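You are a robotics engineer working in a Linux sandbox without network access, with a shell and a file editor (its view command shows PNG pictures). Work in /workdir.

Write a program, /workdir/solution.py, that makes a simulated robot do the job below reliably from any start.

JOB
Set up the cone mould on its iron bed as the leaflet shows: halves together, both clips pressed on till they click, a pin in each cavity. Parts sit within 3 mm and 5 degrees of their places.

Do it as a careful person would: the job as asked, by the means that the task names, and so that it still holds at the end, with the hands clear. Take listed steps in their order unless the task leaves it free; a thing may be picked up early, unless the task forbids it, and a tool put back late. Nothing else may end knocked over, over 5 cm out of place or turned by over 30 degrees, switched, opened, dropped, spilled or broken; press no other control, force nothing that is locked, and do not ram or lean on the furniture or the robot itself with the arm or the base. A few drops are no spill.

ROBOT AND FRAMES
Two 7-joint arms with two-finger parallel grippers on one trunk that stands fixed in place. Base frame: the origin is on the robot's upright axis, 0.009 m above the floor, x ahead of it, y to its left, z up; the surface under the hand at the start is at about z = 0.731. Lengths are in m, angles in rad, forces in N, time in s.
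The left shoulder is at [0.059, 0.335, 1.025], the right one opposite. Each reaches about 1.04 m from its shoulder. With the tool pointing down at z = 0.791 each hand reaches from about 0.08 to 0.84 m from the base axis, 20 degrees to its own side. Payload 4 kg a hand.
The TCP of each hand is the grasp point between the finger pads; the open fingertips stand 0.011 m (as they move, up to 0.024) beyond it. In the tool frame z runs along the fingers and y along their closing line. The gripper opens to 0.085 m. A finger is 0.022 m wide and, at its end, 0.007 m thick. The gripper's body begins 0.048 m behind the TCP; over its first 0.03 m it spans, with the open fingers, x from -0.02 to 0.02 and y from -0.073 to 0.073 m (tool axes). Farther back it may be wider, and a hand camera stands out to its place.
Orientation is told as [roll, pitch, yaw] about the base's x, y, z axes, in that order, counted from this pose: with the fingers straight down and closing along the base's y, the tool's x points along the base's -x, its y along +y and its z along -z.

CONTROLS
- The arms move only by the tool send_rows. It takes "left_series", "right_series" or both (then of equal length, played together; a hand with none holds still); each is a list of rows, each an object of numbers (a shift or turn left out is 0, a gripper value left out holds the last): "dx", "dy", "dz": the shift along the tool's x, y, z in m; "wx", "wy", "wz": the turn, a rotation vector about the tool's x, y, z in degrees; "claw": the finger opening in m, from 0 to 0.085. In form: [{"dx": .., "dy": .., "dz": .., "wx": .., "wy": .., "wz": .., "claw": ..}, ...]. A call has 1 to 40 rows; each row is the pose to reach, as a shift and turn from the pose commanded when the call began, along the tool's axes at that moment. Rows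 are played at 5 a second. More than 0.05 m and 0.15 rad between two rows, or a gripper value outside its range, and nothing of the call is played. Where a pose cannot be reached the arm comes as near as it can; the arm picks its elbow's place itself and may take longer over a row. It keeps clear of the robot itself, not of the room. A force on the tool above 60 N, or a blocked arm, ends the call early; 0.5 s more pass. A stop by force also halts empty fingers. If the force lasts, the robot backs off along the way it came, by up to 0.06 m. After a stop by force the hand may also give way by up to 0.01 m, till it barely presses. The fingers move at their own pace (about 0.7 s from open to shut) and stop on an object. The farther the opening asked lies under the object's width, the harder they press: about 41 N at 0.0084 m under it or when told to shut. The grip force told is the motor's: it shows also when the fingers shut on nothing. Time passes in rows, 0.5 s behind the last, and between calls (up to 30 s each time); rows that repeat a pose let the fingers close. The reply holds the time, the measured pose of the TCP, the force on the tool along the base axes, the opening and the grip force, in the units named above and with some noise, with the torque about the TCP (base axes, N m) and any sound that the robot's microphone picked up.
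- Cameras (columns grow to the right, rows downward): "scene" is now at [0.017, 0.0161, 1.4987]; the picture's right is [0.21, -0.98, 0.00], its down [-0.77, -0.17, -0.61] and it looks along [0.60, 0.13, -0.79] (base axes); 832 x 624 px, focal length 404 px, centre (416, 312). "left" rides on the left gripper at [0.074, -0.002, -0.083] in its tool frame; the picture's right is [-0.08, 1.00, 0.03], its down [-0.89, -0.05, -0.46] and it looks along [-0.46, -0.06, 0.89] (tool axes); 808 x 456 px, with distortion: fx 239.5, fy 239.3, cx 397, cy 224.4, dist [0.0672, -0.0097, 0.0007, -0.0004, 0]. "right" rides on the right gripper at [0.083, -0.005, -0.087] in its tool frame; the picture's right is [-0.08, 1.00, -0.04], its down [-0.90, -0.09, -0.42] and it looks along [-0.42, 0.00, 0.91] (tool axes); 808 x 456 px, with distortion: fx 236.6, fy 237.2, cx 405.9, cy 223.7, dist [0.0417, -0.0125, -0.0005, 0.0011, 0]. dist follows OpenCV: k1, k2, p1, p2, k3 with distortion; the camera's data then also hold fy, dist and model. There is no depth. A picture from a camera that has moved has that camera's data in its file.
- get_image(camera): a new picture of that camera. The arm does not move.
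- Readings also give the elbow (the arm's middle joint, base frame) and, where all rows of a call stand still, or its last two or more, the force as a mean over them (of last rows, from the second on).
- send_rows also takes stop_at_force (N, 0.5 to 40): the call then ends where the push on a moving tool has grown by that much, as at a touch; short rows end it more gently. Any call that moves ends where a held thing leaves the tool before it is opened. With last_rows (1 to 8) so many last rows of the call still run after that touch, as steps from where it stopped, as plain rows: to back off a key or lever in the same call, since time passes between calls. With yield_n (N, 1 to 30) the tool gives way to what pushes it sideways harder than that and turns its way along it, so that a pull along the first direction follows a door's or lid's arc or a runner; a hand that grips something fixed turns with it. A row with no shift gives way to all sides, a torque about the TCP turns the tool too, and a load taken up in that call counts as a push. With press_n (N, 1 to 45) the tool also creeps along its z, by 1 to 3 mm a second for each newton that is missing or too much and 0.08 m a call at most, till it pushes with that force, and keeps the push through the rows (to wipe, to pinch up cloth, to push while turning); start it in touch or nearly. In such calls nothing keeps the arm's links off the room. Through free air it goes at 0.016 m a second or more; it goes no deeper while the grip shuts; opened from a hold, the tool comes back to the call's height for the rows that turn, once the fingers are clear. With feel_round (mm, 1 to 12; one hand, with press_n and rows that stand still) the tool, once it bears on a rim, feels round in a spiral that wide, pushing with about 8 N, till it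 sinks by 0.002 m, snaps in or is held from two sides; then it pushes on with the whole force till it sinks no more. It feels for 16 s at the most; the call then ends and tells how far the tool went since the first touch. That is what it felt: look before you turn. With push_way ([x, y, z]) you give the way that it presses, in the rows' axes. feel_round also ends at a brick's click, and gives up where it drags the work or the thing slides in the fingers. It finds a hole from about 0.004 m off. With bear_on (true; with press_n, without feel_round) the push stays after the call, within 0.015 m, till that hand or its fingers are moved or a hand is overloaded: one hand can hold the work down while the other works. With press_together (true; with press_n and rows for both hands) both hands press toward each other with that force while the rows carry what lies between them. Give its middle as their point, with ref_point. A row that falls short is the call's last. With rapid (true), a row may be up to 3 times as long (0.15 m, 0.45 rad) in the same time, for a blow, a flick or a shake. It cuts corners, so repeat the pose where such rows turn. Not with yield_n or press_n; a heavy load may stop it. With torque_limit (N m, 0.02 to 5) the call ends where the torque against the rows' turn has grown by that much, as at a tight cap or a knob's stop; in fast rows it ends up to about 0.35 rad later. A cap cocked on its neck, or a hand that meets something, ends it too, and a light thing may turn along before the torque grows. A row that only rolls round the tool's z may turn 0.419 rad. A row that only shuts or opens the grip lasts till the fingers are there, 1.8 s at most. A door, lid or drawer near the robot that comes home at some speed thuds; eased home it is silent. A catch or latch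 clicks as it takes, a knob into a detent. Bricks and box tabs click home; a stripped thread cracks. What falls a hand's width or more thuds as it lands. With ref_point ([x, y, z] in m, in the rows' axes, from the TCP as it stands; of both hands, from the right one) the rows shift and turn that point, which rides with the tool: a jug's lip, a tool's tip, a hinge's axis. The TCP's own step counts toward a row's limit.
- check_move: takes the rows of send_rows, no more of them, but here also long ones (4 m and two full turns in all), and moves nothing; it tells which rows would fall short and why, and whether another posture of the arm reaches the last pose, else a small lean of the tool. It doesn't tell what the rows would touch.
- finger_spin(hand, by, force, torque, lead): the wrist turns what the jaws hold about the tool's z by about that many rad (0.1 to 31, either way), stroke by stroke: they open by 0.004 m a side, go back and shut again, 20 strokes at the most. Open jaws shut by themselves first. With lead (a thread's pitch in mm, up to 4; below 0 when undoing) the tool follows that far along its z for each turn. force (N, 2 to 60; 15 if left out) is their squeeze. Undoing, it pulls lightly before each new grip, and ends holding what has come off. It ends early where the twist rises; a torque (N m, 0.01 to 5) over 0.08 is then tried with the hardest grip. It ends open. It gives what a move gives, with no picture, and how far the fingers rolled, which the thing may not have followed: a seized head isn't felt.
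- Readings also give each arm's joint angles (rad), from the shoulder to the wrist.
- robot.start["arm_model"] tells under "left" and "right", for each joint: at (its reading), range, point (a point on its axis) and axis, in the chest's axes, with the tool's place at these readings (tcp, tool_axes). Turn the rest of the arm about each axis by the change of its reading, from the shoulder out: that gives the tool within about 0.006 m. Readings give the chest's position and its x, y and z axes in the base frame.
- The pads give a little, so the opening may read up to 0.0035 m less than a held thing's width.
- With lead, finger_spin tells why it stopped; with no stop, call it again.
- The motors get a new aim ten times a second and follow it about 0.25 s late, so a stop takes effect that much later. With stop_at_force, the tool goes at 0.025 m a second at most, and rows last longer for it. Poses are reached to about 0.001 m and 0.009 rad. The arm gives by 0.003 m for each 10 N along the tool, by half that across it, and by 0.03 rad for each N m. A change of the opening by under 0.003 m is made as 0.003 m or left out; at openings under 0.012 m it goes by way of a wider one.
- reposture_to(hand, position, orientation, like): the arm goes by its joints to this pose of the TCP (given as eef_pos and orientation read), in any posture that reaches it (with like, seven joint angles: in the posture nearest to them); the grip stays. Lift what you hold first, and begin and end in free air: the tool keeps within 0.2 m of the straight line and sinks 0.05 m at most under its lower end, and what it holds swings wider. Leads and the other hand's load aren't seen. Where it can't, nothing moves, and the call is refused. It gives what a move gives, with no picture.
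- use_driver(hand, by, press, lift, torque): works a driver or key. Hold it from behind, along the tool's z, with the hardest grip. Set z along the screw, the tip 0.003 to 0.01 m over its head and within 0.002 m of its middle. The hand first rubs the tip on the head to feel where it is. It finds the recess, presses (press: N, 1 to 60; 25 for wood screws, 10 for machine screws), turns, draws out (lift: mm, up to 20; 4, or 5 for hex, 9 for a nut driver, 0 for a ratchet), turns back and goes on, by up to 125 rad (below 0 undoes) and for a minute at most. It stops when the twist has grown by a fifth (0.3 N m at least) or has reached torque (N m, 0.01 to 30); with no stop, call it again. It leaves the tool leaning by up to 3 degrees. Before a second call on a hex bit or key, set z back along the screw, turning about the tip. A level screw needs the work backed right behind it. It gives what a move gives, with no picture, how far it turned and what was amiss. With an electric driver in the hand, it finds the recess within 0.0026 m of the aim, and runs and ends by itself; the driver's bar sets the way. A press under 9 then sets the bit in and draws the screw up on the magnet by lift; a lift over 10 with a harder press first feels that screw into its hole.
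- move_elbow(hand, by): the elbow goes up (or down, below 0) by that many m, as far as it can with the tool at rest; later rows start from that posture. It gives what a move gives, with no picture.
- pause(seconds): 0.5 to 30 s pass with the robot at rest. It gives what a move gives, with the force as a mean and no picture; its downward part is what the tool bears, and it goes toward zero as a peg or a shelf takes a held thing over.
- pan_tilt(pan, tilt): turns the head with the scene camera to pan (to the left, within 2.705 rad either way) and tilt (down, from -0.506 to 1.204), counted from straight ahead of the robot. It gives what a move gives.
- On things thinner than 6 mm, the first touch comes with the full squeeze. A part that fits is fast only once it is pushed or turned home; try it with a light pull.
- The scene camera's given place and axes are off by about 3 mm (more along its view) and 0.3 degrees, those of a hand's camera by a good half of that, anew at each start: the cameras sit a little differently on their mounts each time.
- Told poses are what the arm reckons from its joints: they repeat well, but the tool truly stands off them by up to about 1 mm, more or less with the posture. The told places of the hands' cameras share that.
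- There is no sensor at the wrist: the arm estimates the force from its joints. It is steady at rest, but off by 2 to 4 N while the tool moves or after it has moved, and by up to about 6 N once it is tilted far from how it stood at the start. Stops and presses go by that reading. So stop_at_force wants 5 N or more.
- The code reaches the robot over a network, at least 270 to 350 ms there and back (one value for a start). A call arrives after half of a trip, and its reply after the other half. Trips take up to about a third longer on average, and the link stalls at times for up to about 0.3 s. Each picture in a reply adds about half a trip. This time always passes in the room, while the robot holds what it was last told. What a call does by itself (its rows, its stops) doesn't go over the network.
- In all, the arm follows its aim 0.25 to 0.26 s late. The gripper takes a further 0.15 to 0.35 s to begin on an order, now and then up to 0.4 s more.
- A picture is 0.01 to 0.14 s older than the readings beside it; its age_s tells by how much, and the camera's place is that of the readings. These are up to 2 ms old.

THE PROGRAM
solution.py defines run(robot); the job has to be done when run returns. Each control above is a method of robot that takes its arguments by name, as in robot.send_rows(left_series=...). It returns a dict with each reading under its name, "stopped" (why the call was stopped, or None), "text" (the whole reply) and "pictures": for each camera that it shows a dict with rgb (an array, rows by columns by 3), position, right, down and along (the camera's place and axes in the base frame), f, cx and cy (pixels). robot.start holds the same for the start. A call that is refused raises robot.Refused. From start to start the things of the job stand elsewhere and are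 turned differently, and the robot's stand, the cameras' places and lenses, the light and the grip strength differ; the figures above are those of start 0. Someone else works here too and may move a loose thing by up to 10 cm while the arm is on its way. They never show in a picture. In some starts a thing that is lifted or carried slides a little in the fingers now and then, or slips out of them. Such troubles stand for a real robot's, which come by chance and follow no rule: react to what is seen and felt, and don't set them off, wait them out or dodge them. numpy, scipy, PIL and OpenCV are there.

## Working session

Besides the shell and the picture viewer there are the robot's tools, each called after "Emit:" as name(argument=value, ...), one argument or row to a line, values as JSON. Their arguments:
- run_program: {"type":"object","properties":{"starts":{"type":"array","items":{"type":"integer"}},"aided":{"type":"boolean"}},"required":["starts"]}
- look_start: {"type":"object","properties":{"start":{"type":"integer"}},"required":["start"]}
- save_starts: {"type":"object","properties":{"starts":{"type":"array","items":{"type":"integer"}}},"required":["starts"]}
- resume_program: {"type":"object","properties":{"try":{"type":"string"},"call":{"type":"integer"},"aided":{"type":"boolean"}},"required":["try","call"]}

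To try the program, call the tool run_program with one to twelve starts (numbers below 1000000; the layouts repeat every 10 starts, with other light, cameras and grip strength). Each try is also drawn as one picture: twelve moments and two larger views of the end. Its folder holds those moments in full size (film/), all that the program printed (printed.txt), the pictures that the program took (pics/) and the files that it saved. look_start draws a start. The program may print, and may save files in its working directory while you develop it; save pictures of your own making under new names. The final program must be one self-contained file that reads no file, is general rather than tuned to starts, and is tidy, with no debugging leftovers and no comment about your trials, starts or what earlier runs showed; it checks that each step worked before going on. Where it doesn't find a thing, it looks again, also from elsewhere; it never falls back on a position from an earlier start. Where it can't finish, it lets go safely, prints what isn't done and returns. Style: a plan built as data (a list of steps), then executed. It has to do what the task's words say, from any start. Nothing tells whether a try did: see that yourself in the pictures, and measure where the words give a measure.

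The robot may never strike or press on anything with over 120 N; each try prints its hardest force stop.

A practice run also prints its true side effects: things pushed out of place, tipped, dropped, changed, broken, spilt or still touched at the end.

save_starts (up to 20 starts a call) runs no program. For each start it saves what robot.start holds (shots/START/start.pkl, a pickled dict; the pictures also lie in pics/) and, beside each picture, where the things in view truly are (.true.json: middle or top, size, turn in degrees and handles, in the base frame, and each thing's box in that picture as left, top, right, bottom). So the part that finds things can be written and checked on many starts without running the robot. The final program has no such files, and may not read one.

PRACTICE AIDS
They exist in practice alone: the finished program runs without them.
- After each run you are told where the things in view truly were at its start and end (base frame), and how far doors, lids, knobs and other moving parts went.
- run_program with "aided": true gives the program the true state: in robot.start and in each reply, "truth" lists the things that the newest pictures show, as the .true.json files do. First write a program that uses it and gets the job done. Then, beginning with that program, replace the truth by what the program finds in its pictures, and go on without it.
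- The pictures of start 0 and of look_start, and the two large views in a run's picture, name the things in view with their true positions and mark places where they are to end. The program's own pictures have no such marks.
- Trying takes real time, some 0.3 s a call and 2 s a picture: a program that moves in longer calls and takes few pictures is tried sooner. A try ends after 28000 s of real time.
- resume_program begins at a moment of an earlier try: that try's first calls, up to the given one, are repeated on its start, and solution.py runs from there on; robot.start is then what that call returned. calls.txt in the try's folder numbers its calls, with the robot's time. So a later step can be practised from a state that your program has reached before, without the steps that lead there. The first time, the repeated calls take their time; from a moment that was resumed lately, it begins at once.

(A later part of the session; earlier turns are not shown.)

```bash
cd /workdir && cat src/40_bench.py src/50_space.py
```

```text
# ---------------------------------------------------------------------------------------------
# What is on the bench
# ---------------------------------------------------------------------------------------------

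@dataclass(eq=False)
class Kind:
    """A sort of thing: its shape, where which material shows (probes), the materials that it may be
    taken for (mimics), the ways it can rest on a level top, and turns that keep its outline (twins)."""
    name: str
    shape: Shape
    probes: list = field(default_factory=list)
    mimics: tuple = ()
    rests: list = field(default_factory=list)
    twins: list = field(default_factory=list)
    heart: np.ndarray = None

    def __post_init__(self):
        self.heart = self.shape.middle if self.heart is None else self.heart
        self.twins = [np.eye(4)] + [about(self.heart, twin) for twin in self.twins]
        rests = [rest @ frame(-self.heart) for rest in self.rests]
        self.rests = [shift(z=-apply(rest, self.shape.corners)[:, 2].min()) @ rest for rest in rests]


def make_kinds(size):
    mm = size * MM
    upright, over = np.eye(4), turn(X, 180)
    wood = box(np.linspace(-82, 82, 12), (-7, 8), (3, 43)) * mm
    bend = [(21.4, 1.4), (21.4, -8), (21.4, -17), (23.5, -27), (8, 1.4)]
    halves = {name: Kind(name, half_shape(size, dowels), [("wood", 1, wood)], mimics,
                         [upright, turn(X, -90), over] + [turn(X, 90 + tip) for tip in tips],
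                         [turn(axis, 180) for axis in (X, Y, Z)], Z * HALF_HEIGHT / 2 * mm)
              for name, dowels, tips, mimics in (("dark half", True, (-22, 22), ("wood", "brass", "red", "black")),
                                                 ("pale half", False, (0,), ("wood", "brass")))}
    return halves | {
        "clip": Kind("clip", clip_shape(size), [("red", 1, prism(bend + mirrored(bend), -6, 6)[:, [2, 0, 1]] * mm)],
                     ("red",), [turn(Y, 90), over, upright, turn(X, 85)], [], -Z * 10 * mm),
        "pin": Kind("pin", pin_shape(size),
                    [("brass", 0.5, np.vstack([ring(11, 1, 10), ring(8, -3, 6)]) * mm),
                     ("black", 0.5, np.vstack([ring(5.5, z, 6) for z in (12, 18, 24)]) * mm)],
                    ("brass", "black", "wood"), [turn(Y, 103)], [], np.zeros(3)),
        "rack": Kind("rack", rack_shape(size), [("wood", 1, box((-15, 15), np.linspace(-73, 73, 8), (3, 43)) * mm)],
                     ("wood", "brass", "red"), [upright]),
        "bed": Kind("bed", bed_shape(size), mimics=("black",)),
    }


@dataclass(eq=False)
class Thing:
    kind: Kind
    pose: np.ndarray
    quality: float = 1.0
    resting: bool = True

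    @property
    def shape(self):
        return self.kind.shape

    @property
    def place(self):
        return apply(self.pose, self.kind.heart)

    def depth(self, points):
        return self.shape.depth(apply(inverse(self.pose), points))


RESTING = np.array([4 * MM, 4 * MM, 0.4 * MM, 0.004, 0.004, 0.1])
FREE = np.array([4 * MM, 4 * MM, 4 * MM, 0.1, 0.1, 0.1])
GOOD_ENOUGH = 0.3


def refine(thing, evidence, leeway, axes=np.eye(3), reaches=(5, 3.5, 2.5, 2)):
    """The thing with its edges laid on the pictures; it shifts and turns along the axes by about leeway."""
    pivot = frame(thing.place, axes)
    onward = inverse(pivot) @ thing.pose
    screens = [(other.shape, other.pose) for other in evidence.known]
    views = [view for view in evidence.views if view.shows(view.project(apply(thing.pose, thing.shape.corners))).any()]
    if not views:
        return Thing(thing.kind, thing.pose, 0.0, thing.resting)
    sights = [(thing.shape, view, lambda v, eye=inverse(view.pose) @ pivot: eye @ nudge(v) @ onward, screens)
              for view in views]
    fit = fit_edges(sights, leeway, reaches)
    pose = pivot @ nudge(fit.values) @ onward
    colour = ramp(evidence.merit(thing.kind.probes, pose[None])[0], -0.1, 0.35) if thing.kind.probes else 1.0
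    return Thing(thing.kind, pose, fit.support * colour * fit.count / (fit.count + 10), thing.resting)


def polish(thing, evidence, leeway, axes=np.eye(3)):
    """Like refine, but first tries all poses within the leeway, so that no nearer edge can mislead it."""
    pivot = frame(thing.place, axes)
    onward = inverse(pivot) @ thing.pose
    screens = [(other.shape, other.pose) for other in evidence.known]
    matches = [(view, match_edges(thing.shape, view, inverse(view.pose) @ thing.pose, 1, screens)) for view in evidence.views]
    matches = [(view, match) for view, match in matches if len(match.points) > 5]
    if not matches:
        return Thing(thing.kind, thing.pose, 0.0, thing.resting)

    def merit(values):
        poses, total = pivot @ nudges(values) @ onward, []
        for view, match in matches:
            some = slice(None, None, len(match.points) // 150 + 1)
            doubled = (match.normals[some] @ (1, 1j)) ** 2
            slopes = sample(view.slopes, view.project(apply_each(poses, match.points[some])))
            total.append(slopes[..., 0] * doubled.real + slopes[..., 1] * doubled.imag)
        return (np.maximum(np.hstack(total), 0).mean(1) + 0.3 * evidence.merit(thing.kind.probes, poses)
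                - 0.01 * norm(values / leeway) ** 2)

    best = search(merit, np.asarray(leeway), tries=1000, kept=8, rounds=8)[0][0]
    return refine(Thing(thing.kind, pivot @ nudge(best) @ onward, 0.0, thing.resting), evidence, np.asarray(leeway) / 4,
                  axes, (2.5, 2, 2))


def hunt(guess, evidence, spans, leeway, axes=np.eye(3), tries=1200, twins=True):
    """The best pose for a thing within the spans (shifts and turns along the axes) around a guess."""
    kind, pivot = guess.kind, frame(guess.place, axes)
    onward = inverse(pivot) @ guess.pose
    values, merits = search(lambda v: evidence.merit(kind.probes, pivot @ nudges(v) @ onward), np.array(spans), tries)
    best, tried = replace(guess, quality=0.0) if twins else polish(guess, evidence, leeway, axes), []
    for pose in (pivot @ nudges(values) @ onward)[merits > max(0.1, 0.75 * merits[0])]:
        corners = apply(pose, kind.shape.corners)
        if len(tried) < 3 and all(tree.query(corners)[0].max() > 10 * MM for tree in tried):
            tried.append(cKDTree(corners))
            for twin in kind.twins[:None if twins else 1]:
                found = refine(Thing(kind, pose @ twin, 0.0, guess.resting), evidence, leeway, axes)
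                best = max(best, found, key=lambda thing: thing.quality)
    if best.quality > 0.15:
        best = max(best, polish(best, evidence, leeway, axes), key=lambda thing: thing.quality)
    return best


def grid(xs, ys, z):
    x, y = np.meshgrid(xs, ys, indexing="ij")
    return np.stack([x, y, np.full_like(x, z)], -1)


def bench_height(views):
    """The height at which the grain of the bench agrees between the views."""
    grains = []
    for view in views:
        grey = np.log(view.image.mean(2) + 8)
        grains.append(np.clip(grey - cv2.GaussianBlur(grey, (0, 0), 4), -0.04, 0.04) * view.open)

    def agreement(z):
        points = grid(np.arange(0.3, 0.8, 0.003), np.arange(-0.4, 0.4, 0.008), z)
        layers = np.array([sample(grain, view.project(points)) for view, grain in zip(views, grains)])
        return (layers.sum(0) ** 2 - (layers ** 2).sum(0)).sum()

    return max(np.arange(0.68, 0.80, 0.002), key=agreement)


def edge_directions(image, shown):
    """Edge strength, capped, as a vector at twice the edge's angle."""
    grey = np.log(image + 8)
    slope = (cv2.Sobel(grey, cv2.CV_32F, 0, 1) + 1j * cv2.Sobel(grey, cv2.CV_32F, 1, 0)) / 8
    doubled = slope ** 2 / (np.abs(slope) ** 2 + 0.04 ** 2) * ndimage.binary_erosion(shown, iterations=2)
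    return np.dstack([doubled.real, doubled.imag]).astype(np.float32)


def fit_bed(views, pose, size, screens=(), reaches=(6, 4, 3, 2.5, 2)):
    """The bed's pose, the size of the kit and the quality of the match."""
    def moved(v):
        return pose @ shift(*v[:3]) @ turn(Z, v[3])

    shape = bed_shape(size)
    fit = fit_edges([(shape, view, lambda v, eye=inverse(view.pose): eye @ moved(v) @ enlarge(1 + v[4]), screens)
                     for view in views], (4 * MM, 4 * MM, 3 * MM, 3, 0.04), reaches)
    return moved(fit.values), size * (1 + fit.values[4]), fit.support


def find_bed(views, z):
    """Slide the outline of the bed over top views of the bench, then fit the best places."""
    cell = 0.002
    points = grid(np.arange(0.2, 1.1, cell), np.arange(-0.6, 0.6, cell), z + (PLATE + FENCE) / 2 * MM)
    edges, seen = 0, 1
    for view in views:
        pixels = view.project(points)
        edges = edges + edge_directions(sample(view.image, pixels).mean(2), view.shows(pixels))
        seen = seen + view.shows(pixels)
    edges = cv2.GaussianBlur((edges / seen[..., None]).astype(np.float32), (0, 0), 1.0)
    half, leads = 70, []
    for size in (0.92, 0.98, 1.04):
        outline, ways = bed_shape(size).seen_edges(np.array([0, 0, 0.5]), cell)
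        weights = np.where(np.abs(ways[:, 0]) > 0.7, 1.0, 2.0) * (np.abs(ways[:, 2]) < 0.5)
        for yaw in range(0, 360, 4):
            spots = np.rint(apply(turn(Z, yaw), outline)[:, :2] / cell).astype(int) + half
            doubled = -np.exp(2j * np.radians(heading(ways.T) + yaw)) * weights / weights.sum()
            stencil = np.zeros((2 * half + 1, 2 * half + 1, 2), np.float32)
            np.add.at(stencil, tuple(spots.T), np.c_[doubled.real, doubled.imag])
            _, merit, _, (column, row) = cv2.minMaxLoc(cv2.matchTemplate(edges, stencil, cv2.TM_CCORR))
            leads.append((merit, shift(*points[row + half, column + half, :2], z) @ turn(Z, yaw), size))
    leads.sort(key=lambda lead: -lead[0])
    return max((fit_bed(views, pose, size) for _, pose, size in leads[:10]), key=lambda found: found[2])


def agree_on_bed(views, pose, size, pivots):
    """The bed's pose and size, with a small turn of each camera about its pivot that makes the views agree."""
    cameras, shape = list(pivots), bed_shape(size)

    def moved(v):
        return pose @ shift(*v[:3]) @ turn(Z, v[3])

    def swivel(v, camera):
        return about(pivots[camera], nudge(np.r_[0, 0, 0, v[5:].reshape(-1, 3)[cameras.index(camera)]]))

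    def in_camera(v, i):
        sag = frame(v[5:].reshape(-1, 3)[len(cameras) + i])
        return inverse(sag @ views[i].pose @ swivel(v, views[i].camera)) @ moved(v) @ enlarge(1 + v[4])

    leeway = [3 * MM] * 3 + [2, 0.03] + [0.003] * 3 * len(cameras) + [0.4 * MM] * 3 * len(views)
    fit = fit_edges([(shape, view, partial(in_camera, i=i), ()) for i, view in enumerate(views)], leeway)
    return moved(fit.values), size * (1 + fit.values[4]), {camera: swivel(fit.values, camera) for camera in cameras}


def find_leaflet(views, bed):
    """The standing card behind the bed: paper inside its border, something else outside."""
    evidence = Evidence(views)

    def border(margin):
        across, up = np.linspace(-200 - margin, 200 + margin, 11), np.linspace(-margin, 268 + margin, 8)
        return np.vstack([leaflet_face(across, up[[0, -1]]), leaflet_face(across[[0, -1]], up)]) * MM

    pose, size = bed @ shift(y=0.16), 1.0
    for margin, spans in ((25, (0.2, 0.14, 0.4, 0.15)), (10, (0.04, 0.04, 0.15, 0.1)), (4, (0.015, 0.015, 0.05, 0.05))):
        probes = [("paper", 1, border(-margin)), ("paper", -1, border(margin))]

        def merit(values):
            poses = pose @ nudges(values)
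            poses[:, :3, :3] *= size + values[:, 6, None, None]
            return evidence.merit(probes, poses)

        values, merits = search(merit, np.insert(spans, 2, (0, 0, 0)), tries=2000, kept=8)
        pose, size = pose @ nudge(values[0]), size + values[0, 6]
    return Thing(Kind("leaflet", leaflet_shape(size), mimics=("wood", "brass", "red", "black")), pose, merits[0])


class Bench:
    """The bench as last seen: its top and bounds, the fixed things, and the parts of the kit."""

    def __init__(self, pose, size):
        self.size, self.kinds = size, make_kinds(size)
        self.bed = Thing(self.kinds["bed"], pose)
        self.fixed, self.parts = [self.bed], []
        self.left, self.right, self.front, self.back = -0.5, 0.45, -0.3, 0.3
        self.clutter = np.zeros((0, 3))

    @property
    def z(self):
        return self.bed.pose[2, 3]

    def top(self, cell, height=0.0, inset=0.0):
        """Points over the part of the bench where the kit may lie."""
        return apply(self.bed.pose, grid(np.arange(self.left + inset, self.right, cell),
                                         np.arange(self.front + inset, self.back - inset, cell), height))

    def tint(self, view):
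        points = self.top(0.012).reshape(-1, 3)
        for thing in self.fixed:
            local = inverse(thing.pose)
            points = points[~thing.shape.hides(apply(local, points), apply(local, view.eye), 5 * MM)]
        view.learn_tints(points)
        return view

    def find_bounds(self, view):
        """Find the side wall, the back wall and the front edge, where the bench's colour ends."""
        def border(axis, steps, others):
            points = grid(steps, others, 0) if axis == 0 else grid(others, steps, 0).transpose(1, 0, 2)
            pixels = view.project(apply(self.bed.pose, points))
            colours, shown = np.log(sample(view.image, pixels) + 8), view.shows(pixels)
            both = shown[4:] & shown[:-4]
            change = (np.clip((colours[:-4] - colours[4:])[..., 2], -0.5, 0.5) * both).sum(1) / (both.sum(1) + 8)
            first = np.argmax(change > 0.6 * change.max())
            return steps[first + change[first:first + 5].argmax() + 2]

        self.left = border(0, np.arange(-0.4, -0.9, -0.004), np.arange(-0.25, 0.3, 0.005))
        self.back = border(1, np.arange(0.25, 0.5, 0.004), np.arange(self.left + 0.02, self.left + 0.3, 0.002))
        self.front = border(1, np.arange(-0.2, -0.6, -0.004), np.arange(-0.35, 0.35, 0.005))

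    def leads(self, kind, evidence):
        """Places where the kind's materials show side by side in the views, most promising first."""
        large = kind.shape.radius > 0.06
        layers = np.array([self.top(0.004, height, 0.015) for height in np.arange(0.012, 0.04 if large else 0.09, 0.011)])
        shown = [ndimage.gaussian_filter(np.maximum([evidence.at(tint, layer) for layer in layers], 0) ** 2,
                                         (0, 1, 1) * np.array(3.0 if large else 1.3)) for tint, _, _ in kind.probes]
        values = shown[0] * ndimage.maximum_filter(shown[-1], (3, 9, 9))
        values[1:] *= 0.7
        peaks = (values == ndimage.maximum_filter(values, (15, 7, 7))) & (values > 0.003)
        return layers[peaks][np.argsort(-values[peaks])][:16]

    def find(self, kind, count, views, known):
        """Up to count things of this kind that are not among the known ones."""
        evidence, found, spare = Evidence(views, known), [], []
        leads = self.leads(kind, evidence)
        span = 0.012 if kind.name == "pin" else 0.9 * kind.shape.radius
        for rests in (kind.rests[:1], kind.rests[1:] + [None])[:1 if kind.name == "rack" else 2]:
            for lead in leads:
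                if len(found) == count or any(thing.depth(lead) < 4 * MM for thing in evidence.known):
                    continue
                best = max((self.hunt_at(kind, lead, rest, span, evidence) for rest in rests),
                           key=lambda thing: thing.quality + 0.05 * thing.resting)
                if best.quality > 0.55 and self.has_room(best, evidence.known):
                    found.append(best)
                    evidence = Evidence(views, known + found)
                else:
                    spare.append(best)
        for thing in sorted(spare, key=lambda thing: -thing.quality - 0.05 * thing.resting):
            if len(found) < count and thing.quality > GOOD_ENOUGH and self.has_room(thing, known + found):
                found.append(thing)
        return found

    def hunt_at(self, kind, lead, rest, span, evidence):
        if rest is None:
            guess = Thing(kind, frame(lead - kind.heart), resting=False)
            return hunt(guess, evidence, (span, span, min(span, 0.03), 2.6, 2.6, 2.6), FREE, tries=6000)
        guess = Thing(kind, shift(*lead[:2], self.z) @ rest)
        return hunt(guess, evidence, (span, span, 0, 0, 0, np.pi), RESTING)

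    def has_room(self, thing, others):
        inside = apply(thing.pose, np.vstack([points for _, _, points in thing.kind.probes]))
        clash = [np.mean(other.depth(inside) < 0) for other in others]
        return inside[:, 2].min() > self.z - 3 * MM and max(clash) < 0.2

    def lightness(self, half, views):
        """How light a half's wood is against the bench, which is what tells the two apart."""
        points = apply(half.pose, half.kind.probes[0][2])
        values = [sample(view.tints["green"], pixels[None])[0][view.shows(pixels)]
                  for view in views for pixels in [view.project(points)]]
        return np.median(np.concatenate(values))

    def find_clutter(self, views):
        """Mark whatever else stands to the right of the bed, as posts too tall to be passed over."""
        points = apply(self.bed.pose, grid(np.arange(0.15, self.right + 0.25, 0.003), np.arange(self.front + 0.03, self.back, 0.003), 0.004))
        shown = ndimage.gaussian_filter(Evidence(views, self.fixed + self.parts).at("other", points), 1.5) > 0.45
        self.clutter = points[shown] + 0.17 * Z


# ---------------------------------------------------------------------------------------------
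# Free space and ways through it
# ---------------------------------------------------------------------------------------------

def box_skin(low, high, spacing):
    axes = [np.linspace(a, b, int((b - a) / spacing) + 2) for a, b in zip(low, high)]
    points = np.stack(np.meshgrid(*axes), -1).reshape(-1, 3)
    return points[((points == low) | (points == high)).any(1)]


def finger_points(opening):
    return np.vstack([box_skin(*hand_boxes(opening)[i], 4 * MM) for i in (0, 1, 5, 6)])


def palm_points(opening):
    return np.vstack([box_skin(*corners, 13 * MM) for corners in np.delete(hand_boxes(opening), (0, 1, 5, 6), 0)])


class Space:
    """Distances to the things on the bench, each taken as solid down to the bench, and to the walls."""

    LEVELS = np.r_[0:90:2, 90:420:15] * MM

    def __init__(self, bench, things):
        self.bench = bench
        self.to_map = shift(-bench.left, -bench.front) @ inverse(bench.bed.pose)
        self.extent = np.array([bench.right + 0.25 - bench.left, bench.back - bench.front])
        heights = np.zeros((self.extent / MM).astype(int), np.float32)
        for thing in things:
            for piece in thing.shape.pieces:
                self.draw(heights, apply(self.to_map @ thing.pose, piece))
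        clutter = np.zeros_like(heights)
        spots = apply(self.to_map, bench.clutter)
        clutter[self.cells(spots, heights.shape)] = spots[:, 2]
        heights = np.maximum(heights, cv2.dilate(clutter, np.ones((5, 5), np.uint8)))
        self.gaps = np.empty((len(self.LEVELS), *heights.shape), np.uint8)
        below = np.full(heights.shape, 255, np.uint8)
        for i, (z, rise) in enumerate(zip(self.LEVELS, np.diff(self.LEVELS, prepend=0))):
            beside = cv2.distanceTransform((heights <= z).astype(np.uint8), cv2.DIST_L2, 5)
            self.gaps[i] = below = np.minimum(cv2.convertScaleAbs(np.minimum(beside, 200), alpha=2),
                                              cv2.add(below, round(2 * rise / MM)))

    @staticmethod
    def cells(points, shape):
        return tuple(np.clip(np.rint(points[..., i] / MM).astype(int), 0, shape[i] - 1) for i in (0, 1))

    def draw(self, heights, corners):
        rows, columns = (slice(cells.min(), cells.max() + 1) for cells in self.cells(corners, heights.shape))
        spots = np.moveaxis(np.mgrid[rows, columns], 0, -1) * MM
        faces = np.unique(ConvexHull(corners).equations.round(7), axis=0)
        up = np.where(np.abs(faces[:, 2]) < 1e-6, 1e-6, faces[:, 2])
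        crossings = (0.3 * MM - spots @ faces[:, :2].T - faces[:, 3]) / up
        top, bottom = crossings[..., up > 0].min(-1), crossings[..., up < 0].max(-1)
        heights[rows, columns] = np.maximum(heights[rows, columns], np.where(top >= bottom, top, 0))

    def gap(self, points):
        """Distance from each point to the nearest thing or wall; the bench top does not count."""
        points = apply(self.to_map, points)
        layer = np.clip(np.searchsorted(self.LEVELS, points[..., 2]) - 1, 0, None)
        things = (self.gaps[(layer, *self.cells(points, self.gaps.shape[1:]))] - 1.0) * (MM / 2)
        things += np.maximum(points[..., 2] - self.LEVELS[-1], 0)
        return np.minimum(things, np.minimum(points[..., 0], self.extent[1] - points[..., 1]) - 0.008)

    def least_gap(self, poses, points):
        batches = np.array_split(poses, len(poses) // 200 + 1)
        return np.concatenate([self.gap(apply_each(batch, points)).min(1) for batch in batches])

    def least_height(self, poses, points):
        return (poses[:, 2, :3] @ points.T).min(1) + poses[:, 2, 3] - self.bench.z


def other_hand(hand):
    return HANDS[1 - HANDS.index(hand)]


def tool_pose(x, y, z, yaw, tilt):
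    """At yaw 180 the camera is on the far side; tilt swings the fingers toward the camera's side."""
    return shift(x, y, z) @ turn(Z, yaw) @ turn(Y, tilt) @ DOWN


PARKED = {"left": tool_pose(0.33, 0.31, 1.08, 150, 10), "right": tool_pose(0.33, -0.42, 1.08, -150, 10)}


def shortfall(value, wanted):
    """0 where the value is as large as wanted, rising to 1 where it is zero."""
    return np.maximum(1 - value / wanted, 0) ** 2


class Pilot:
    """Chooses postures and takes the arms from one to the next without touching anything."""

    STYLES = np.array(list(itertools.product((-45, -20, 0, 20, 45), (1, -1))))

    def __init__(self, body):
        self.body = body
        self.parked = {hand: body.arms[hand].postures(PARKED[hand][None], np.array([5]), np.array([1]))[0][0]
                       for hand in HANDS}

    def bulk_points(self, hand, opening):
        return np.vstack([palm_points(opening), box_skin(*self.body.camera_box(hand), 15 * MM)])

    def arm_gap(self, hand, joints, space, others):
        """Least distance of the links from the room, the head's post and the other arm in the posture others."""
        centres, radii = self.body.arms[hand].balls(joints)
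        post = norm(centres[..., :2]) - 0.09
        gaps = np.minimum(np.minimum(space.gap(centres), centres[..., 2] - space.bench.z), post)
        other = self.body.arms[other_hand(hand)]
        balls, sizes = other.balls([others])
        gripper = apply(other.forward([others])[0][0], [(0.02, 0, -0.06)])
        apart = norm(centres[:, :, None] - np.vstack([balls[0], gripper])) - np.r_[sizes, 0.11]
        return (np.minimum(gaps, apart.min(-1)) - radii).min(1)

    def stances(self, hand, poses, rise, space):
        """For each pose and each style of posture, its cost and the posture at rise above that pose."""
        arm, count = self.body.arms[hand], len(self.STYLES)
        swivel, bend = np.tile(self.STYLES, (len(poses), 1)).T
        poses = np.repeat(poses, count, axis=0)
        costs, raised = np.full(len(poses), np.inf), np.zeros((len(poses), 7))
        if len(poses):
            low, fine = arm.postures(poses, swivel, bend)
            fine &= arm.room(low) > 0.12
            if fine.any():
                low = low[fine]
                high, reached = arm.settle(low, shift(z=rise) @ poses[fine])
                room = np.minimum(arm.room(low), arm.room(high))
                gap = np.minimum(*(self.arm_gap(hand, q, space, self.parked[other_hand(hand)]) for q in (low, high)))
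                drift = np.abs(high - low).max(1)
                cost = (3 * shortfall(room, 0.5) + 3 * shortfall(gap, 0.06) + shortfall(np.abs(low[:, 5]), 0.5)
                        + drift + 0.3 * (swivel[fine] / 45) ** 2)
                costs[fine] = np.where(reached & (room > 0.12) & (gap > 0.012) & (drift < 0.7), cost, np.inf)
                raised[fine] = high
        return costs.reshape(-1, count), raised.reshape(-1, count, 7)

    def way_gaps(self, hand, joints, space, points):
        """For each posture of a way, how far arm, hand and load stay from everything."""
        poses = self.body.arms[hand].forward(joints)[0]
        return np.min([space.least_gap(poses, points), space.least_height(poses, points) - 0.04,
                       self.arm_gap(hand, joints, space, self.body.joints(other_hand(hand)))], axis=0)

    def way(self, hand, start, goal, space, points):
        """A free way from one posture to another, with the gap that it keeps at every step, or None.

        The joints turn evenly while the TCP keeps to a straight line, to its own arc, or to a bow."""
        arm = self.body.arms[hand]
        ends = arm.forward([start, goal])[0][:, :3, 3]
        count = int(max(8, np.abs(goal - start).max() / 0.1, norm(ends[1] - ends[0]) / 0.025))
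        first, last = np.minimum(self.way_gaps(hand, np.array([start, goal]), space, points) - 3 * MM, 0.015)
        open_air = np.array([0.5, 0.4 * arm.shoulder[1], 0]) - ends.mean(0) * (1, 1, 0)
        bows = ((0, 0), (0.03, 0), (0.07, 0), (0.05, 0.5), (0.13, 0), (0.13, 0.6), (0.22, 0.3), (0.22, 1))
        for (rise, pull), straightness in itertools.product(bows, ((1, 1, 1), (0, 0, 1), (0, 0, 0))):
            share = np.linspace(0, 1, count + int(rise / 0.012) + 1)[:, None]
            joints = start + share * (goal - start)
            poses = arm.forward(joints)[0]
            poses[:, :3, 3] += (ends[0] + share * (ends[1] - ends[0]) - poses[:, :3, 3]) * straightness
            poses[:, :3, 3] += (1 - np.abs(2 * share - 1) ** 3) * (rise * Z + pull * open_air)
            joints, reached = arm.settle(joints, poses, 6)
            wanted = np.interp(share[:, 0], (0, 0.3, 0.7, 1), (first, 0.015, 0.015, last))
            if reached.all() and self.passable(hand, joints, space, points, wanted):
                return joints, poses, wanted
        return None

    def route(self, hand, goal, space, points):
        """Ways that lead from where the arm is to a posture, if need be by a stop in open air."""
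        start, arm = self.body.joints(hand), self.body.arms[hand]
        direct = self.way(hand, start, goal, space, points)
        if direct:
            return [direct]
        stops = (start + goal + self.parked[hand]) / 3 + np.random.default_rng(0).normal(0, 0.4, (200, 7))
        stops = stops[(arm.room(stops) > 0.2) & (self.way_gaps(hand, stops, space, points) > 0.04)]
        for stop in sorted(stops, key=lambda q: norm(q - start) + norm(q - goal))[:6] + [self.parked[hand]]:
            there = self.way(hand, start, stop, space, points)
            onward = there and self.way(hand, stop, goal, space, points)
            if onward:
                return [there, onward]
        raise NoWay(f"the {hand} arm has no free way")

    def passable(self, hand, joints, space, points, wanted):
        room = self.body.arms[hand].room(joints)
        return (room.min() >= min(0.04, room[0] - 0.01) and np.abs(np.diff(joints, axis=0)).max() < 0.35
                and (self.way_gaps(hand, joints, space, points) >= wanted).all())

    def travel(self, hand, goal, space, load=np.zeros((0, 3))):
        """Take the arm to a posture. load is the points of what it holds, in the tool frame."""
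        body, arm = self.body, self.body.arms[hand]
        points = np.vstack([finger_points(body.opening(hand))[::3], self.bulk_points(hand, body.opening(hand)), load])
        for joints, poses, wanted in self.route(hand, goal, space, points):
            followed = [body.joints(hand)]
            for pose in poses[1:]:
                followed.append(arm.settle(followed[-1][None], pose[None], 3)[0][0])
            followed = np.array(followed)
            astray = np.abs(followed[-1] - joints[-1]).max()
            if (astray < 0.8 and self.passable(hand, followed, space, points, wanted)
                    and self.passable(hand, np.linspace(followed[-1], joints[-1], 5), space, points, wanted[-1])):
                stopped = body.glide(hand, *poses[1:], stride=0.04) or (astray > 0.15 and body.swing(hand, joints[-1]))
            else:
                stopped = self.swing_along(hand, joints, space, points, wanted)
            if stopped:
                raise Setback(f"the {hand} arm was stopped on its way: {stopped}")

    def swing_along(self, hand, joints, space, points, wanted):
        """Follow a way by the joints, in as few stretches as keep close to it."""
        arm, here = self.body.arms[hand], 0
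        places = arm.forward(joints)[0][:, :3, 3]
        while here < len(joints) - 1:
            for there in range(len(joints) - 1, here, -1):
                stretch = np.linspace(joints[here], joints[there], there - here + 1)
                close = norm(arm.forward(stretch)[0][:, :3, 3] - places[here:there + 1]).max() < 0.04
                if close and self.passable(hand, stretch, space, points, wanted[here:there + 1]):
                    break
            stopped = self.body.swing(hand, joints[there])
            if stopped:
                return stopped
            here = there
        return None
```

```bash
cd /workdir && cat src/60_grips.py src/70_job.py
```

```text
# ---------------------------------------------------------------------------------------------
# Choosing grips
# ---------------------------------------------------------------------------------------------

HOVER = 0.065


@dataclass(eq=False)
class Site:
    """Where a part can be pinched: a point that goes between the ends of the pads, the closing line,
    the width there and the points on which the pads can bear. Some sites serve only to move it."""
    centre: np.ndarray
    across: np.ndarray
    width: float
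    bearing: np.ndarray
    cost: float = 0.0
    mounts: bool = True
    leans: tuple = (0,)


def grip_sites(thing, size):
    mm, name = size * MM, thing.kind.name

    def site(centre, across, width, bearing, *rest):
        return Site(np.array(centre) * mm, across, width * mm, bearing * mm, *rest)

    if name == "clip":
        wide = (-6, -2, 2, 6)
        return ([site((0, 0, z), Y, CLIP_SPAN, box(wide, (0,), (0, -4, -8, -12))) for z in (-6, -8)]
                + [site((0, 0, CLIP_BACK / 2), Z, CLIP_BACK, box(wide, wide, (0,)), 1.0, False)])
    if name == "pin":
        sideways = heading(np.cross(thing.pose[2, :3], Z))
        lines = [turn(Z, sideways + spin)[:3, 0] for spin in range(0, 180, 20)]
        handle, needle = box((0,), (0,), np.arange(8, 26, 2)), box((0,), (0,), np.arange(-28, -10, 2))
        return ([site((0, 0, z), line, PIN_HANDLE, handle) for z in (17, 20, 23) for line in lines]
                + [site((0, 0, z), lines[0], 3.7, needle, 1.5, False) for z in (-19, -25)])
    land = np.array([-4, 0, 4])
    return ([site((x, 0, z), Y, HALF_THICK, box(x + land, (0,), (30, 34, 38, 42)), cost, True, (0, -12, 12))
             for x, z, cost in ((0, 33, 0), (-31, 33, 0.4), (31, 33, 0.4), (-62, 38, 1.5), (62, 38, 1.5))])


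@dataclass(eq=False)
class Grip:
    """The tool's pose in the part's frame as it closes, and the part's pose in the tool's once it has."""
    site: Site
    tool: np.ndarray
    held: np.ndarray
    opening: float
    cost: float


def in_boxes(points, boxes, margin):
    return ((points[:, None] > boxes[:, 0] - margin) & (points[:, None] < boxes[:, 1] + margin)).all(-1).any()


def grips(thing, space):
    """The grips that fingers coming straight down can take on the thing."""
    found = []
    for site in grip_sites(thing, space.bench.size):
        centre, across, tip = apply(thing.pose, site.centre), thing.pose[:3, :3] @ site.across, fingertip(site.width)
        if abs(across[2]) > 0.45:
            continue
        openings = np.minimum(site.width + np.array([24, 15, 8]) * MM, WIDE_OPEN)
        shut, fingers = finger_points(site.width), [finger_points(opening) for opening in openings]
        down = unit(across * across[2] - Z)
        for line, tilt, lean in itertools.product((across, -across), np.arange(-45, 70, 7.5), site.leans):
            upright = frame(centre, np.c_[np.cross(line, down), line, down])
            tool = upright @ turn(Y, tilt) @ shift(z=9 * MM - tip)
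            tool[2, 3] += max(0, 1.2 * MM - space.least_height(tool[None], shut)[0])
            held = inverse(tool) @ thing.pose
            bearing, skin = apply(held, site.bearing), apply(held, thing.shape.skin)
            hold = (ramp(np.abs(bearing[:, 0]), 11 * MM, 8 * MM) * ramp(bearing[:, 2], tip, tip - 3 * MM)).mean()
            if hold < 0.35 or in_boxes(skin, hand_boxes(site.width + 4 * MM), 1.5 * MM):
                continue
            tool = about(centre, turn(upright[:3, 0], lean)) @ tool
            passing = np.vstack([skin - drop * tool[2, :3] for drop in (0, 0.012, 0.025)])
            options = []
            for opening, points, cost in zip(openings, fingers, (0, 0.3, 1.0)):
                gap = space.least_gap(tool[None], np.vstack([shut, points]))[0]
                if gap > MM and not in_boxes(passing, hand_boxes(opening), MM):
                    options.append((cost + 3 * shortfall(gap, 7 * MM), opening))
            if options:
                cost, opening = min(options)
                cost += site.cost + 4 * (1 - hold) ** 2 + abs(lean) / 8 + abs(across[2]) + 0.3 * (tilt / 45) ** 2
                found.append(Grip(site, inverse(thing.pose) @ tool, held, opening, cost))
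    return found


@dataclass(eq=False)
class Transfer:
    """How a thing gets to a goal: the hand, its grip, and the postures above the two places."""
    cost: float
    thing: Thing
    hand: str
    grip: Grip
    goal: np.ndarray
    above_thing: np.ndarray
    above_goal: np.ndarray


def approaches(pilot, hand, tools, openings, space):
    """For each tool pose and style of posture, the cost of coming down to it and the posture above it."""
    costs = np.full((len(tools), len(pilot.STYLES)), np.inf)
    raised = np.zeros((*costs.shape, 7))
    for opening in np.unique(openings):
        chosen = np.flatnonzero(openings == opening)
        poses, fingers, bulk = tools[chosen], finger_points(opening), pilot.bulk_points(hand, opening)
        opened = np.vstack([finger_points(WIDE_OPEN)[::5], pilot.bulk_points(hand, WIDE_OPEN)[::2]])
        near = np.minimum(space.least_gap(poses, fingers), space.least_height(poses, fingers) * 20 + 0.01)
        far = np.min([space.least_gap(poses, bulk), space.least_height(poses, bulk),
                      space.least_gap(shift(z=HOVER) @ poses, opened)], axis=0)
        free = (near > 0.5 * MM) & (far > 2 * MM)
        stance_costs, raised[chosen[free]] = pilot.stances(hand, poses[free], HOVER, space)
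        costs[chosen[free]] = stance_costs + 3 * (shortfall(near, 5 * MM) + shortfall(far, 12 * MM))[free, None]
    return costs, raised


def transfers(pilot, thing, choices, goals, goal_costs, space):
    """The best way for each hand to bring the thing to one of the goals with one of the grips."""
    found = []
    for hand in HANDS if choices else ():
        takes, above_thing = approaches(pilot, hand, thing.pose @ np.array([grip.tool for grip in choices]),
                                        np.array([grip.opening for grip in choices]), space)
        takes += np.array([grip.cost for grip in choices])[:, None]
        takes += 0.1 * np.abs(above_thing - pilot.body.joints(hand)).max(-1)
        best = [i for i in np.argsort(takes.min(1))[:60] if np.isfinite(takes[i].min())]
        if not best:
            continue
        tools = np.vstack([goals @ inverse(choices[i].held) for i in best])
        openings = np.repeat([choices[i].site.width + 5 * MM for i in best], len(goals))
        puts, above_goal = approaches(pilot, hand, tools, openings, space)
        puts, above_goal = puts.reshape(len(best), len(goals), -1), above_goal.reshape(len(best), len(goals), -1, 7)
        turning = np.abs(above_goal[:, :, :, None] - above_thing[best][:, None, None]).sum(-1)
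        totals = (puts + goal_costs[:, None])[..., None] + takes[best][:, None, None] + 0.08 * turning
        i, goal, put, take = np.unravel_index(totals.argmin(), totals.shape)
        if np.isfinite(totals.min()):
            found.append(Transfer(totals.min(), thing, hand, choices[best[i]], goals[goal],
                                  above_thing[best[i], take], above_goal[i, goal, put]))
    return found


def handy_places(thing, space):
    """Poses on the open bench from which the thing is easy to mount, and how far each is from ideal."""
    bench, rest = space.bench, thing.kind.rests[0]
    spots = bench.top(0.02, inset=0.11).reshape(-1, 3)
    if "half" in thing.kind.name:
        ideal = heading(bench.bed.pose[:3, 0]) + 180 * (thing.kind.name == "pale half")
        needed = box(np.linspace(-0.09, 0.09, 7), (0,), (0.005,))
    else:
        ideal = 180 - heading(rest[:3, 2])
        needed = np.array([(*(unit(rest[:2, 2]) * far), max(0.005, far / 3 - 0.01)) for far in np.linspace(-0.04, 0.2, 9)])
    goals, costs = [], []
    for off in range(-120, 121, 30):
        poses = np.array([frame(spot) for spot in spots]) @ turn(Z, ideal + off)
        cost = 12 * shortfall(space.least_gap(poses, needed), 0.07) + 4 * norm(spots[:, :2] - (0.52, 0.08)) + (off / 50) ** 2
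        for twin in (np.eye(4), turn(Z, 180))[:1 if "half" in thing.kind.name else 2]:
            goals.append(poses[cost.argmin()] @ rest @ twin)
            costs.append(cost.min())
    return np.array(goals), np.array(costs)


# ---------------------------------------------------------------------------------------------
# Looking around and handling parts
# ---------------------------------------------------------------------------------------------

KIT = {"dark half": 1, "pale half": 1, "clip": 2, "pin": 4}
LOOKOUTS = {"left": [(0.45, 0.28), (0.74, 0.30), (0.68, 0.03)], "right": [(0.48, -0.38), (0.72, -0.25), (0.42, -0.06)]}
TOUCH = 8.0


def misfit(thing, pose):
    """How far, and by how many degrees, a thing is from a pose; turns that change nothing don't count."""
    step = inverse(pose) @ thing.pose
    twins = {"clip": (0, 180), "pin": range(0, 360, 1)}.get(thing.kind.name, (0,))
    turned = min(np.arccos(np.clip((np.trace(step @ turn(Z, twin)) - 2) / 2, -1, 1)) for twin in twins)
    return norm(thing.place - apply(pose, thing.kind.heart)), np.degrees(turned)


class Fitter:
    """Keeps track of the bench and moves parts about on it, with one hand at a time."""

    def __init__(self, robot):
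        self.body = Body(robot)
        self.pilot = Pilot(self.body)
        self.bench, self.hand = None, HANDS[0]
        self.load, self.width = None, 0.0

    @property
    def tool(self):
        return self.body.pose(self.hand)

    def others(self, *things):
        return [thing for thing in self.bench.fixed + self.bench.parts if thing not in things]

    def space(self, *without):
        return Space(self.bench, self.others(*without))

    def look(self):
        return self.bench.tint(self.body.look(self.hand))

    def overview(self, aside=(0, 0)):
        """Pictures of the whole bench, from the head and from both hands. Begins and ends parked."""
        views = [self.body.look("scene")]
        for hand, spots in LOOKOUTS.items():
            for x, y in np.add(spots, aside):
                self.body.glide(hand, tool_pose(x, y, 1.04, 180, 25), stride=0.045, opening=WIDE_OPEN)
                views.append(self.body.look(hand))
            self.body.glide(hand, PARKED[hand], stride=0.045)
        return views

    def survey(self):
        """Find the fixed things, correct the cameras' mounts on the way, and find the parts."""
        body = self.body
        for hand in HANDS:
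            body.swing(hand, self.pilot.parked[hand])
        views = self.overview()
        for hand in HANDS:
            body.fixes[hand] = camera_fix([view for view in views if view.camera == hand], body.mounts[hand])
        for view in views:
            view.pose = view.told @ body.fixes[view.camera]
        pose, size, quality = find_bed(views, bench_height(views))
        if quality < GOOD_ENOUGH:
            raise Setback("the bed is not to be seen")
        pivots = {hand: inverse(body.mounts[hand])[:3, 3] for hand in HANDS} | {"scene": np.zeros(3)}
        pose, size, swivels = agree_on_bed(views, pose, size, pivots)
        body.fixes = {camera: body.fixes[camera] @ swivel for camera, swivel in swivels.items()}
        bench = self.bench = Bench(pose, size)
        for view in views:
            view.pose = view.told @ body.fixes[view.camera]
        bench.find_bounds(views[0])
        bench.fixed.append(find_leaflet([bench.tint(view) for view in views], pose))
        bench.fixed += bench.find(bench.kinds["rack"], 1, [bench.tint(view) for view in views], bench.fixed)
        self.take_stock(views)

    def take_stock(self, views):
        """Find all parts that are not mounted yet."""
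        bench = self.bench
        left = {name: count - sum(thing.kind.name == name for thing in bench.fixed) for name, count in KIT.items()}
        names = [name for name in ("dark half", "pale half") if left[name]]
        halves = bench.find(bench.kinds["pale half"], len(names), views, bench.fixed) if names else []
        halves.sort(key=lambda half: bench.lightness(half, views))
        bench.parts = [replace(half, kind=bench.kinds[name]) for half, name in zip(halves[::-1], names[::-1])]
        for name in ("clip", "pin"):
            if left[name]:
                bench.parts += bench.find(bench.kinds[name], left[name], views, self.others())
        bench.find_clutter(views)

    def track(self, thing, views, span=0.012):
        """The thing as these views show it, near where it was last seen."""
        spans = (span, span, 0, 0, 0, 25 * span) if thing.resting else (span, span, 2 * MM, 0.1, 0.1, 25 * span)
        leeway = RESTING if thing.resting else FREE * (1, 1, 0.3, 0.6, 0.6, 1)
        return hunt(thing, Evidence(views, self.others(thing)), spans, leeway, twins=False)

    def park(self, hand):
        if np.abs(self.body.joints(hand) - self.pilot.parked[hand]).max() > 0.3:
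            self.pilot.travel(hand, self.pilot.parked[hand], self.space())

    def go_above(self, hand, joints):
        """Bring a hand to a posture, with the other one out of the way."""
        self.park(other_hand(hand))
        self.hand = hand
        load = apply(self.load.pose, self.load.shape.skin[::3]) if self.load else np.zeros((0, 3))
        self.pilot.travel(hand, joints, self.space(), load)

    def move(self, *goals, **options):
        stopped = self.body.glide(self.hand, *goals, **options)
        if stopped:
            raise Setback(f"the hand was stopped: {stopped}")

    def line_up(self, goal, **options):
        """Move exactly to a pose in free air. Returns the correction that aims near it need."""
        self.move(goal, **options)
        lag = goal @ inverse(self.tool)
        return lag

    def lift(self, height=HOVER):
        self.move(shift(z=height) @ self.body.aims[self.hand], stride=0.015)

    def pick_up(self, transfer):
        thing, grip, body = transfer.thing, transfer.grip, self.body
        if body.opening(transfer.hand) < 0.08:
            body.jaws(transfer.hand, WIDE_OPEN)
        self.go_above(transfer.hand, transfer.above_thing)
        seen = self.track(thing, [self.look()])
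        print("seen", thing.kind.name, seen.quality, misfit(seen, thing.pose))
        if seen.quality < GOOD_ENOUGH or np.greater(misfit(seen, thing.pose), (6 * MM, 10)).any():
            raise Setback(f"the {thing.kind.name} is no longer where it was")
        goal = seen.pose @ grip.tool
        lag = self.line_up(shift(z=0.035) @ goal, opening=grip.opening, stride=0.01, dwell=3)
        self.move(lag @ goal, stop_at_force=TOUCH)
        self.width = body.jaws(self.hand, grip.site.width - 0.011)
        if abs(self.width - grip.site.width + MM) > 3.5 * MM:
            raise Setback(f"the jaws missed the {thing.kind.name}")
        self.bench.parts.remove(thing)
        self.load = Thing(thing.kind, grip.held, resting=False)
        self.lift()

    def check_load(self, view):
        """See how the part now sits between the fingers."""
        tool = self.tool
        seen = hunt(replace(self.load, pose=tool @ self.load.pose), Evidence([view], self.others()),
                    (0.01, 0, 0.01, 0, 0.3, 0), (3 * MM, 0.3 * MM, 3 * MM, 0.01, 0.1, 0.01), tool[:3, :3], twins=False)
        step = inverse(tool @ self.load.pose) @ seen.pose
        print("load", seen.quality, step[:3, 3] / MM, np.degrees(rotvec(step[:3, :3])))
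        if seen.quality < 0.2:
            raise Setback(f"the {seen.kind.name} is not in the hand as it should be")
        self.load = replace(seen, pose=inverse(tool) @ seen.pose)

    def holding_at(self, pose):
        return pose @ inverse(self.load.pose)

    def let_go(self, wider=6 * MM):
        self.body.jaws(self.hand, self.width + wider)
        self.load = None
        self.lift()
```

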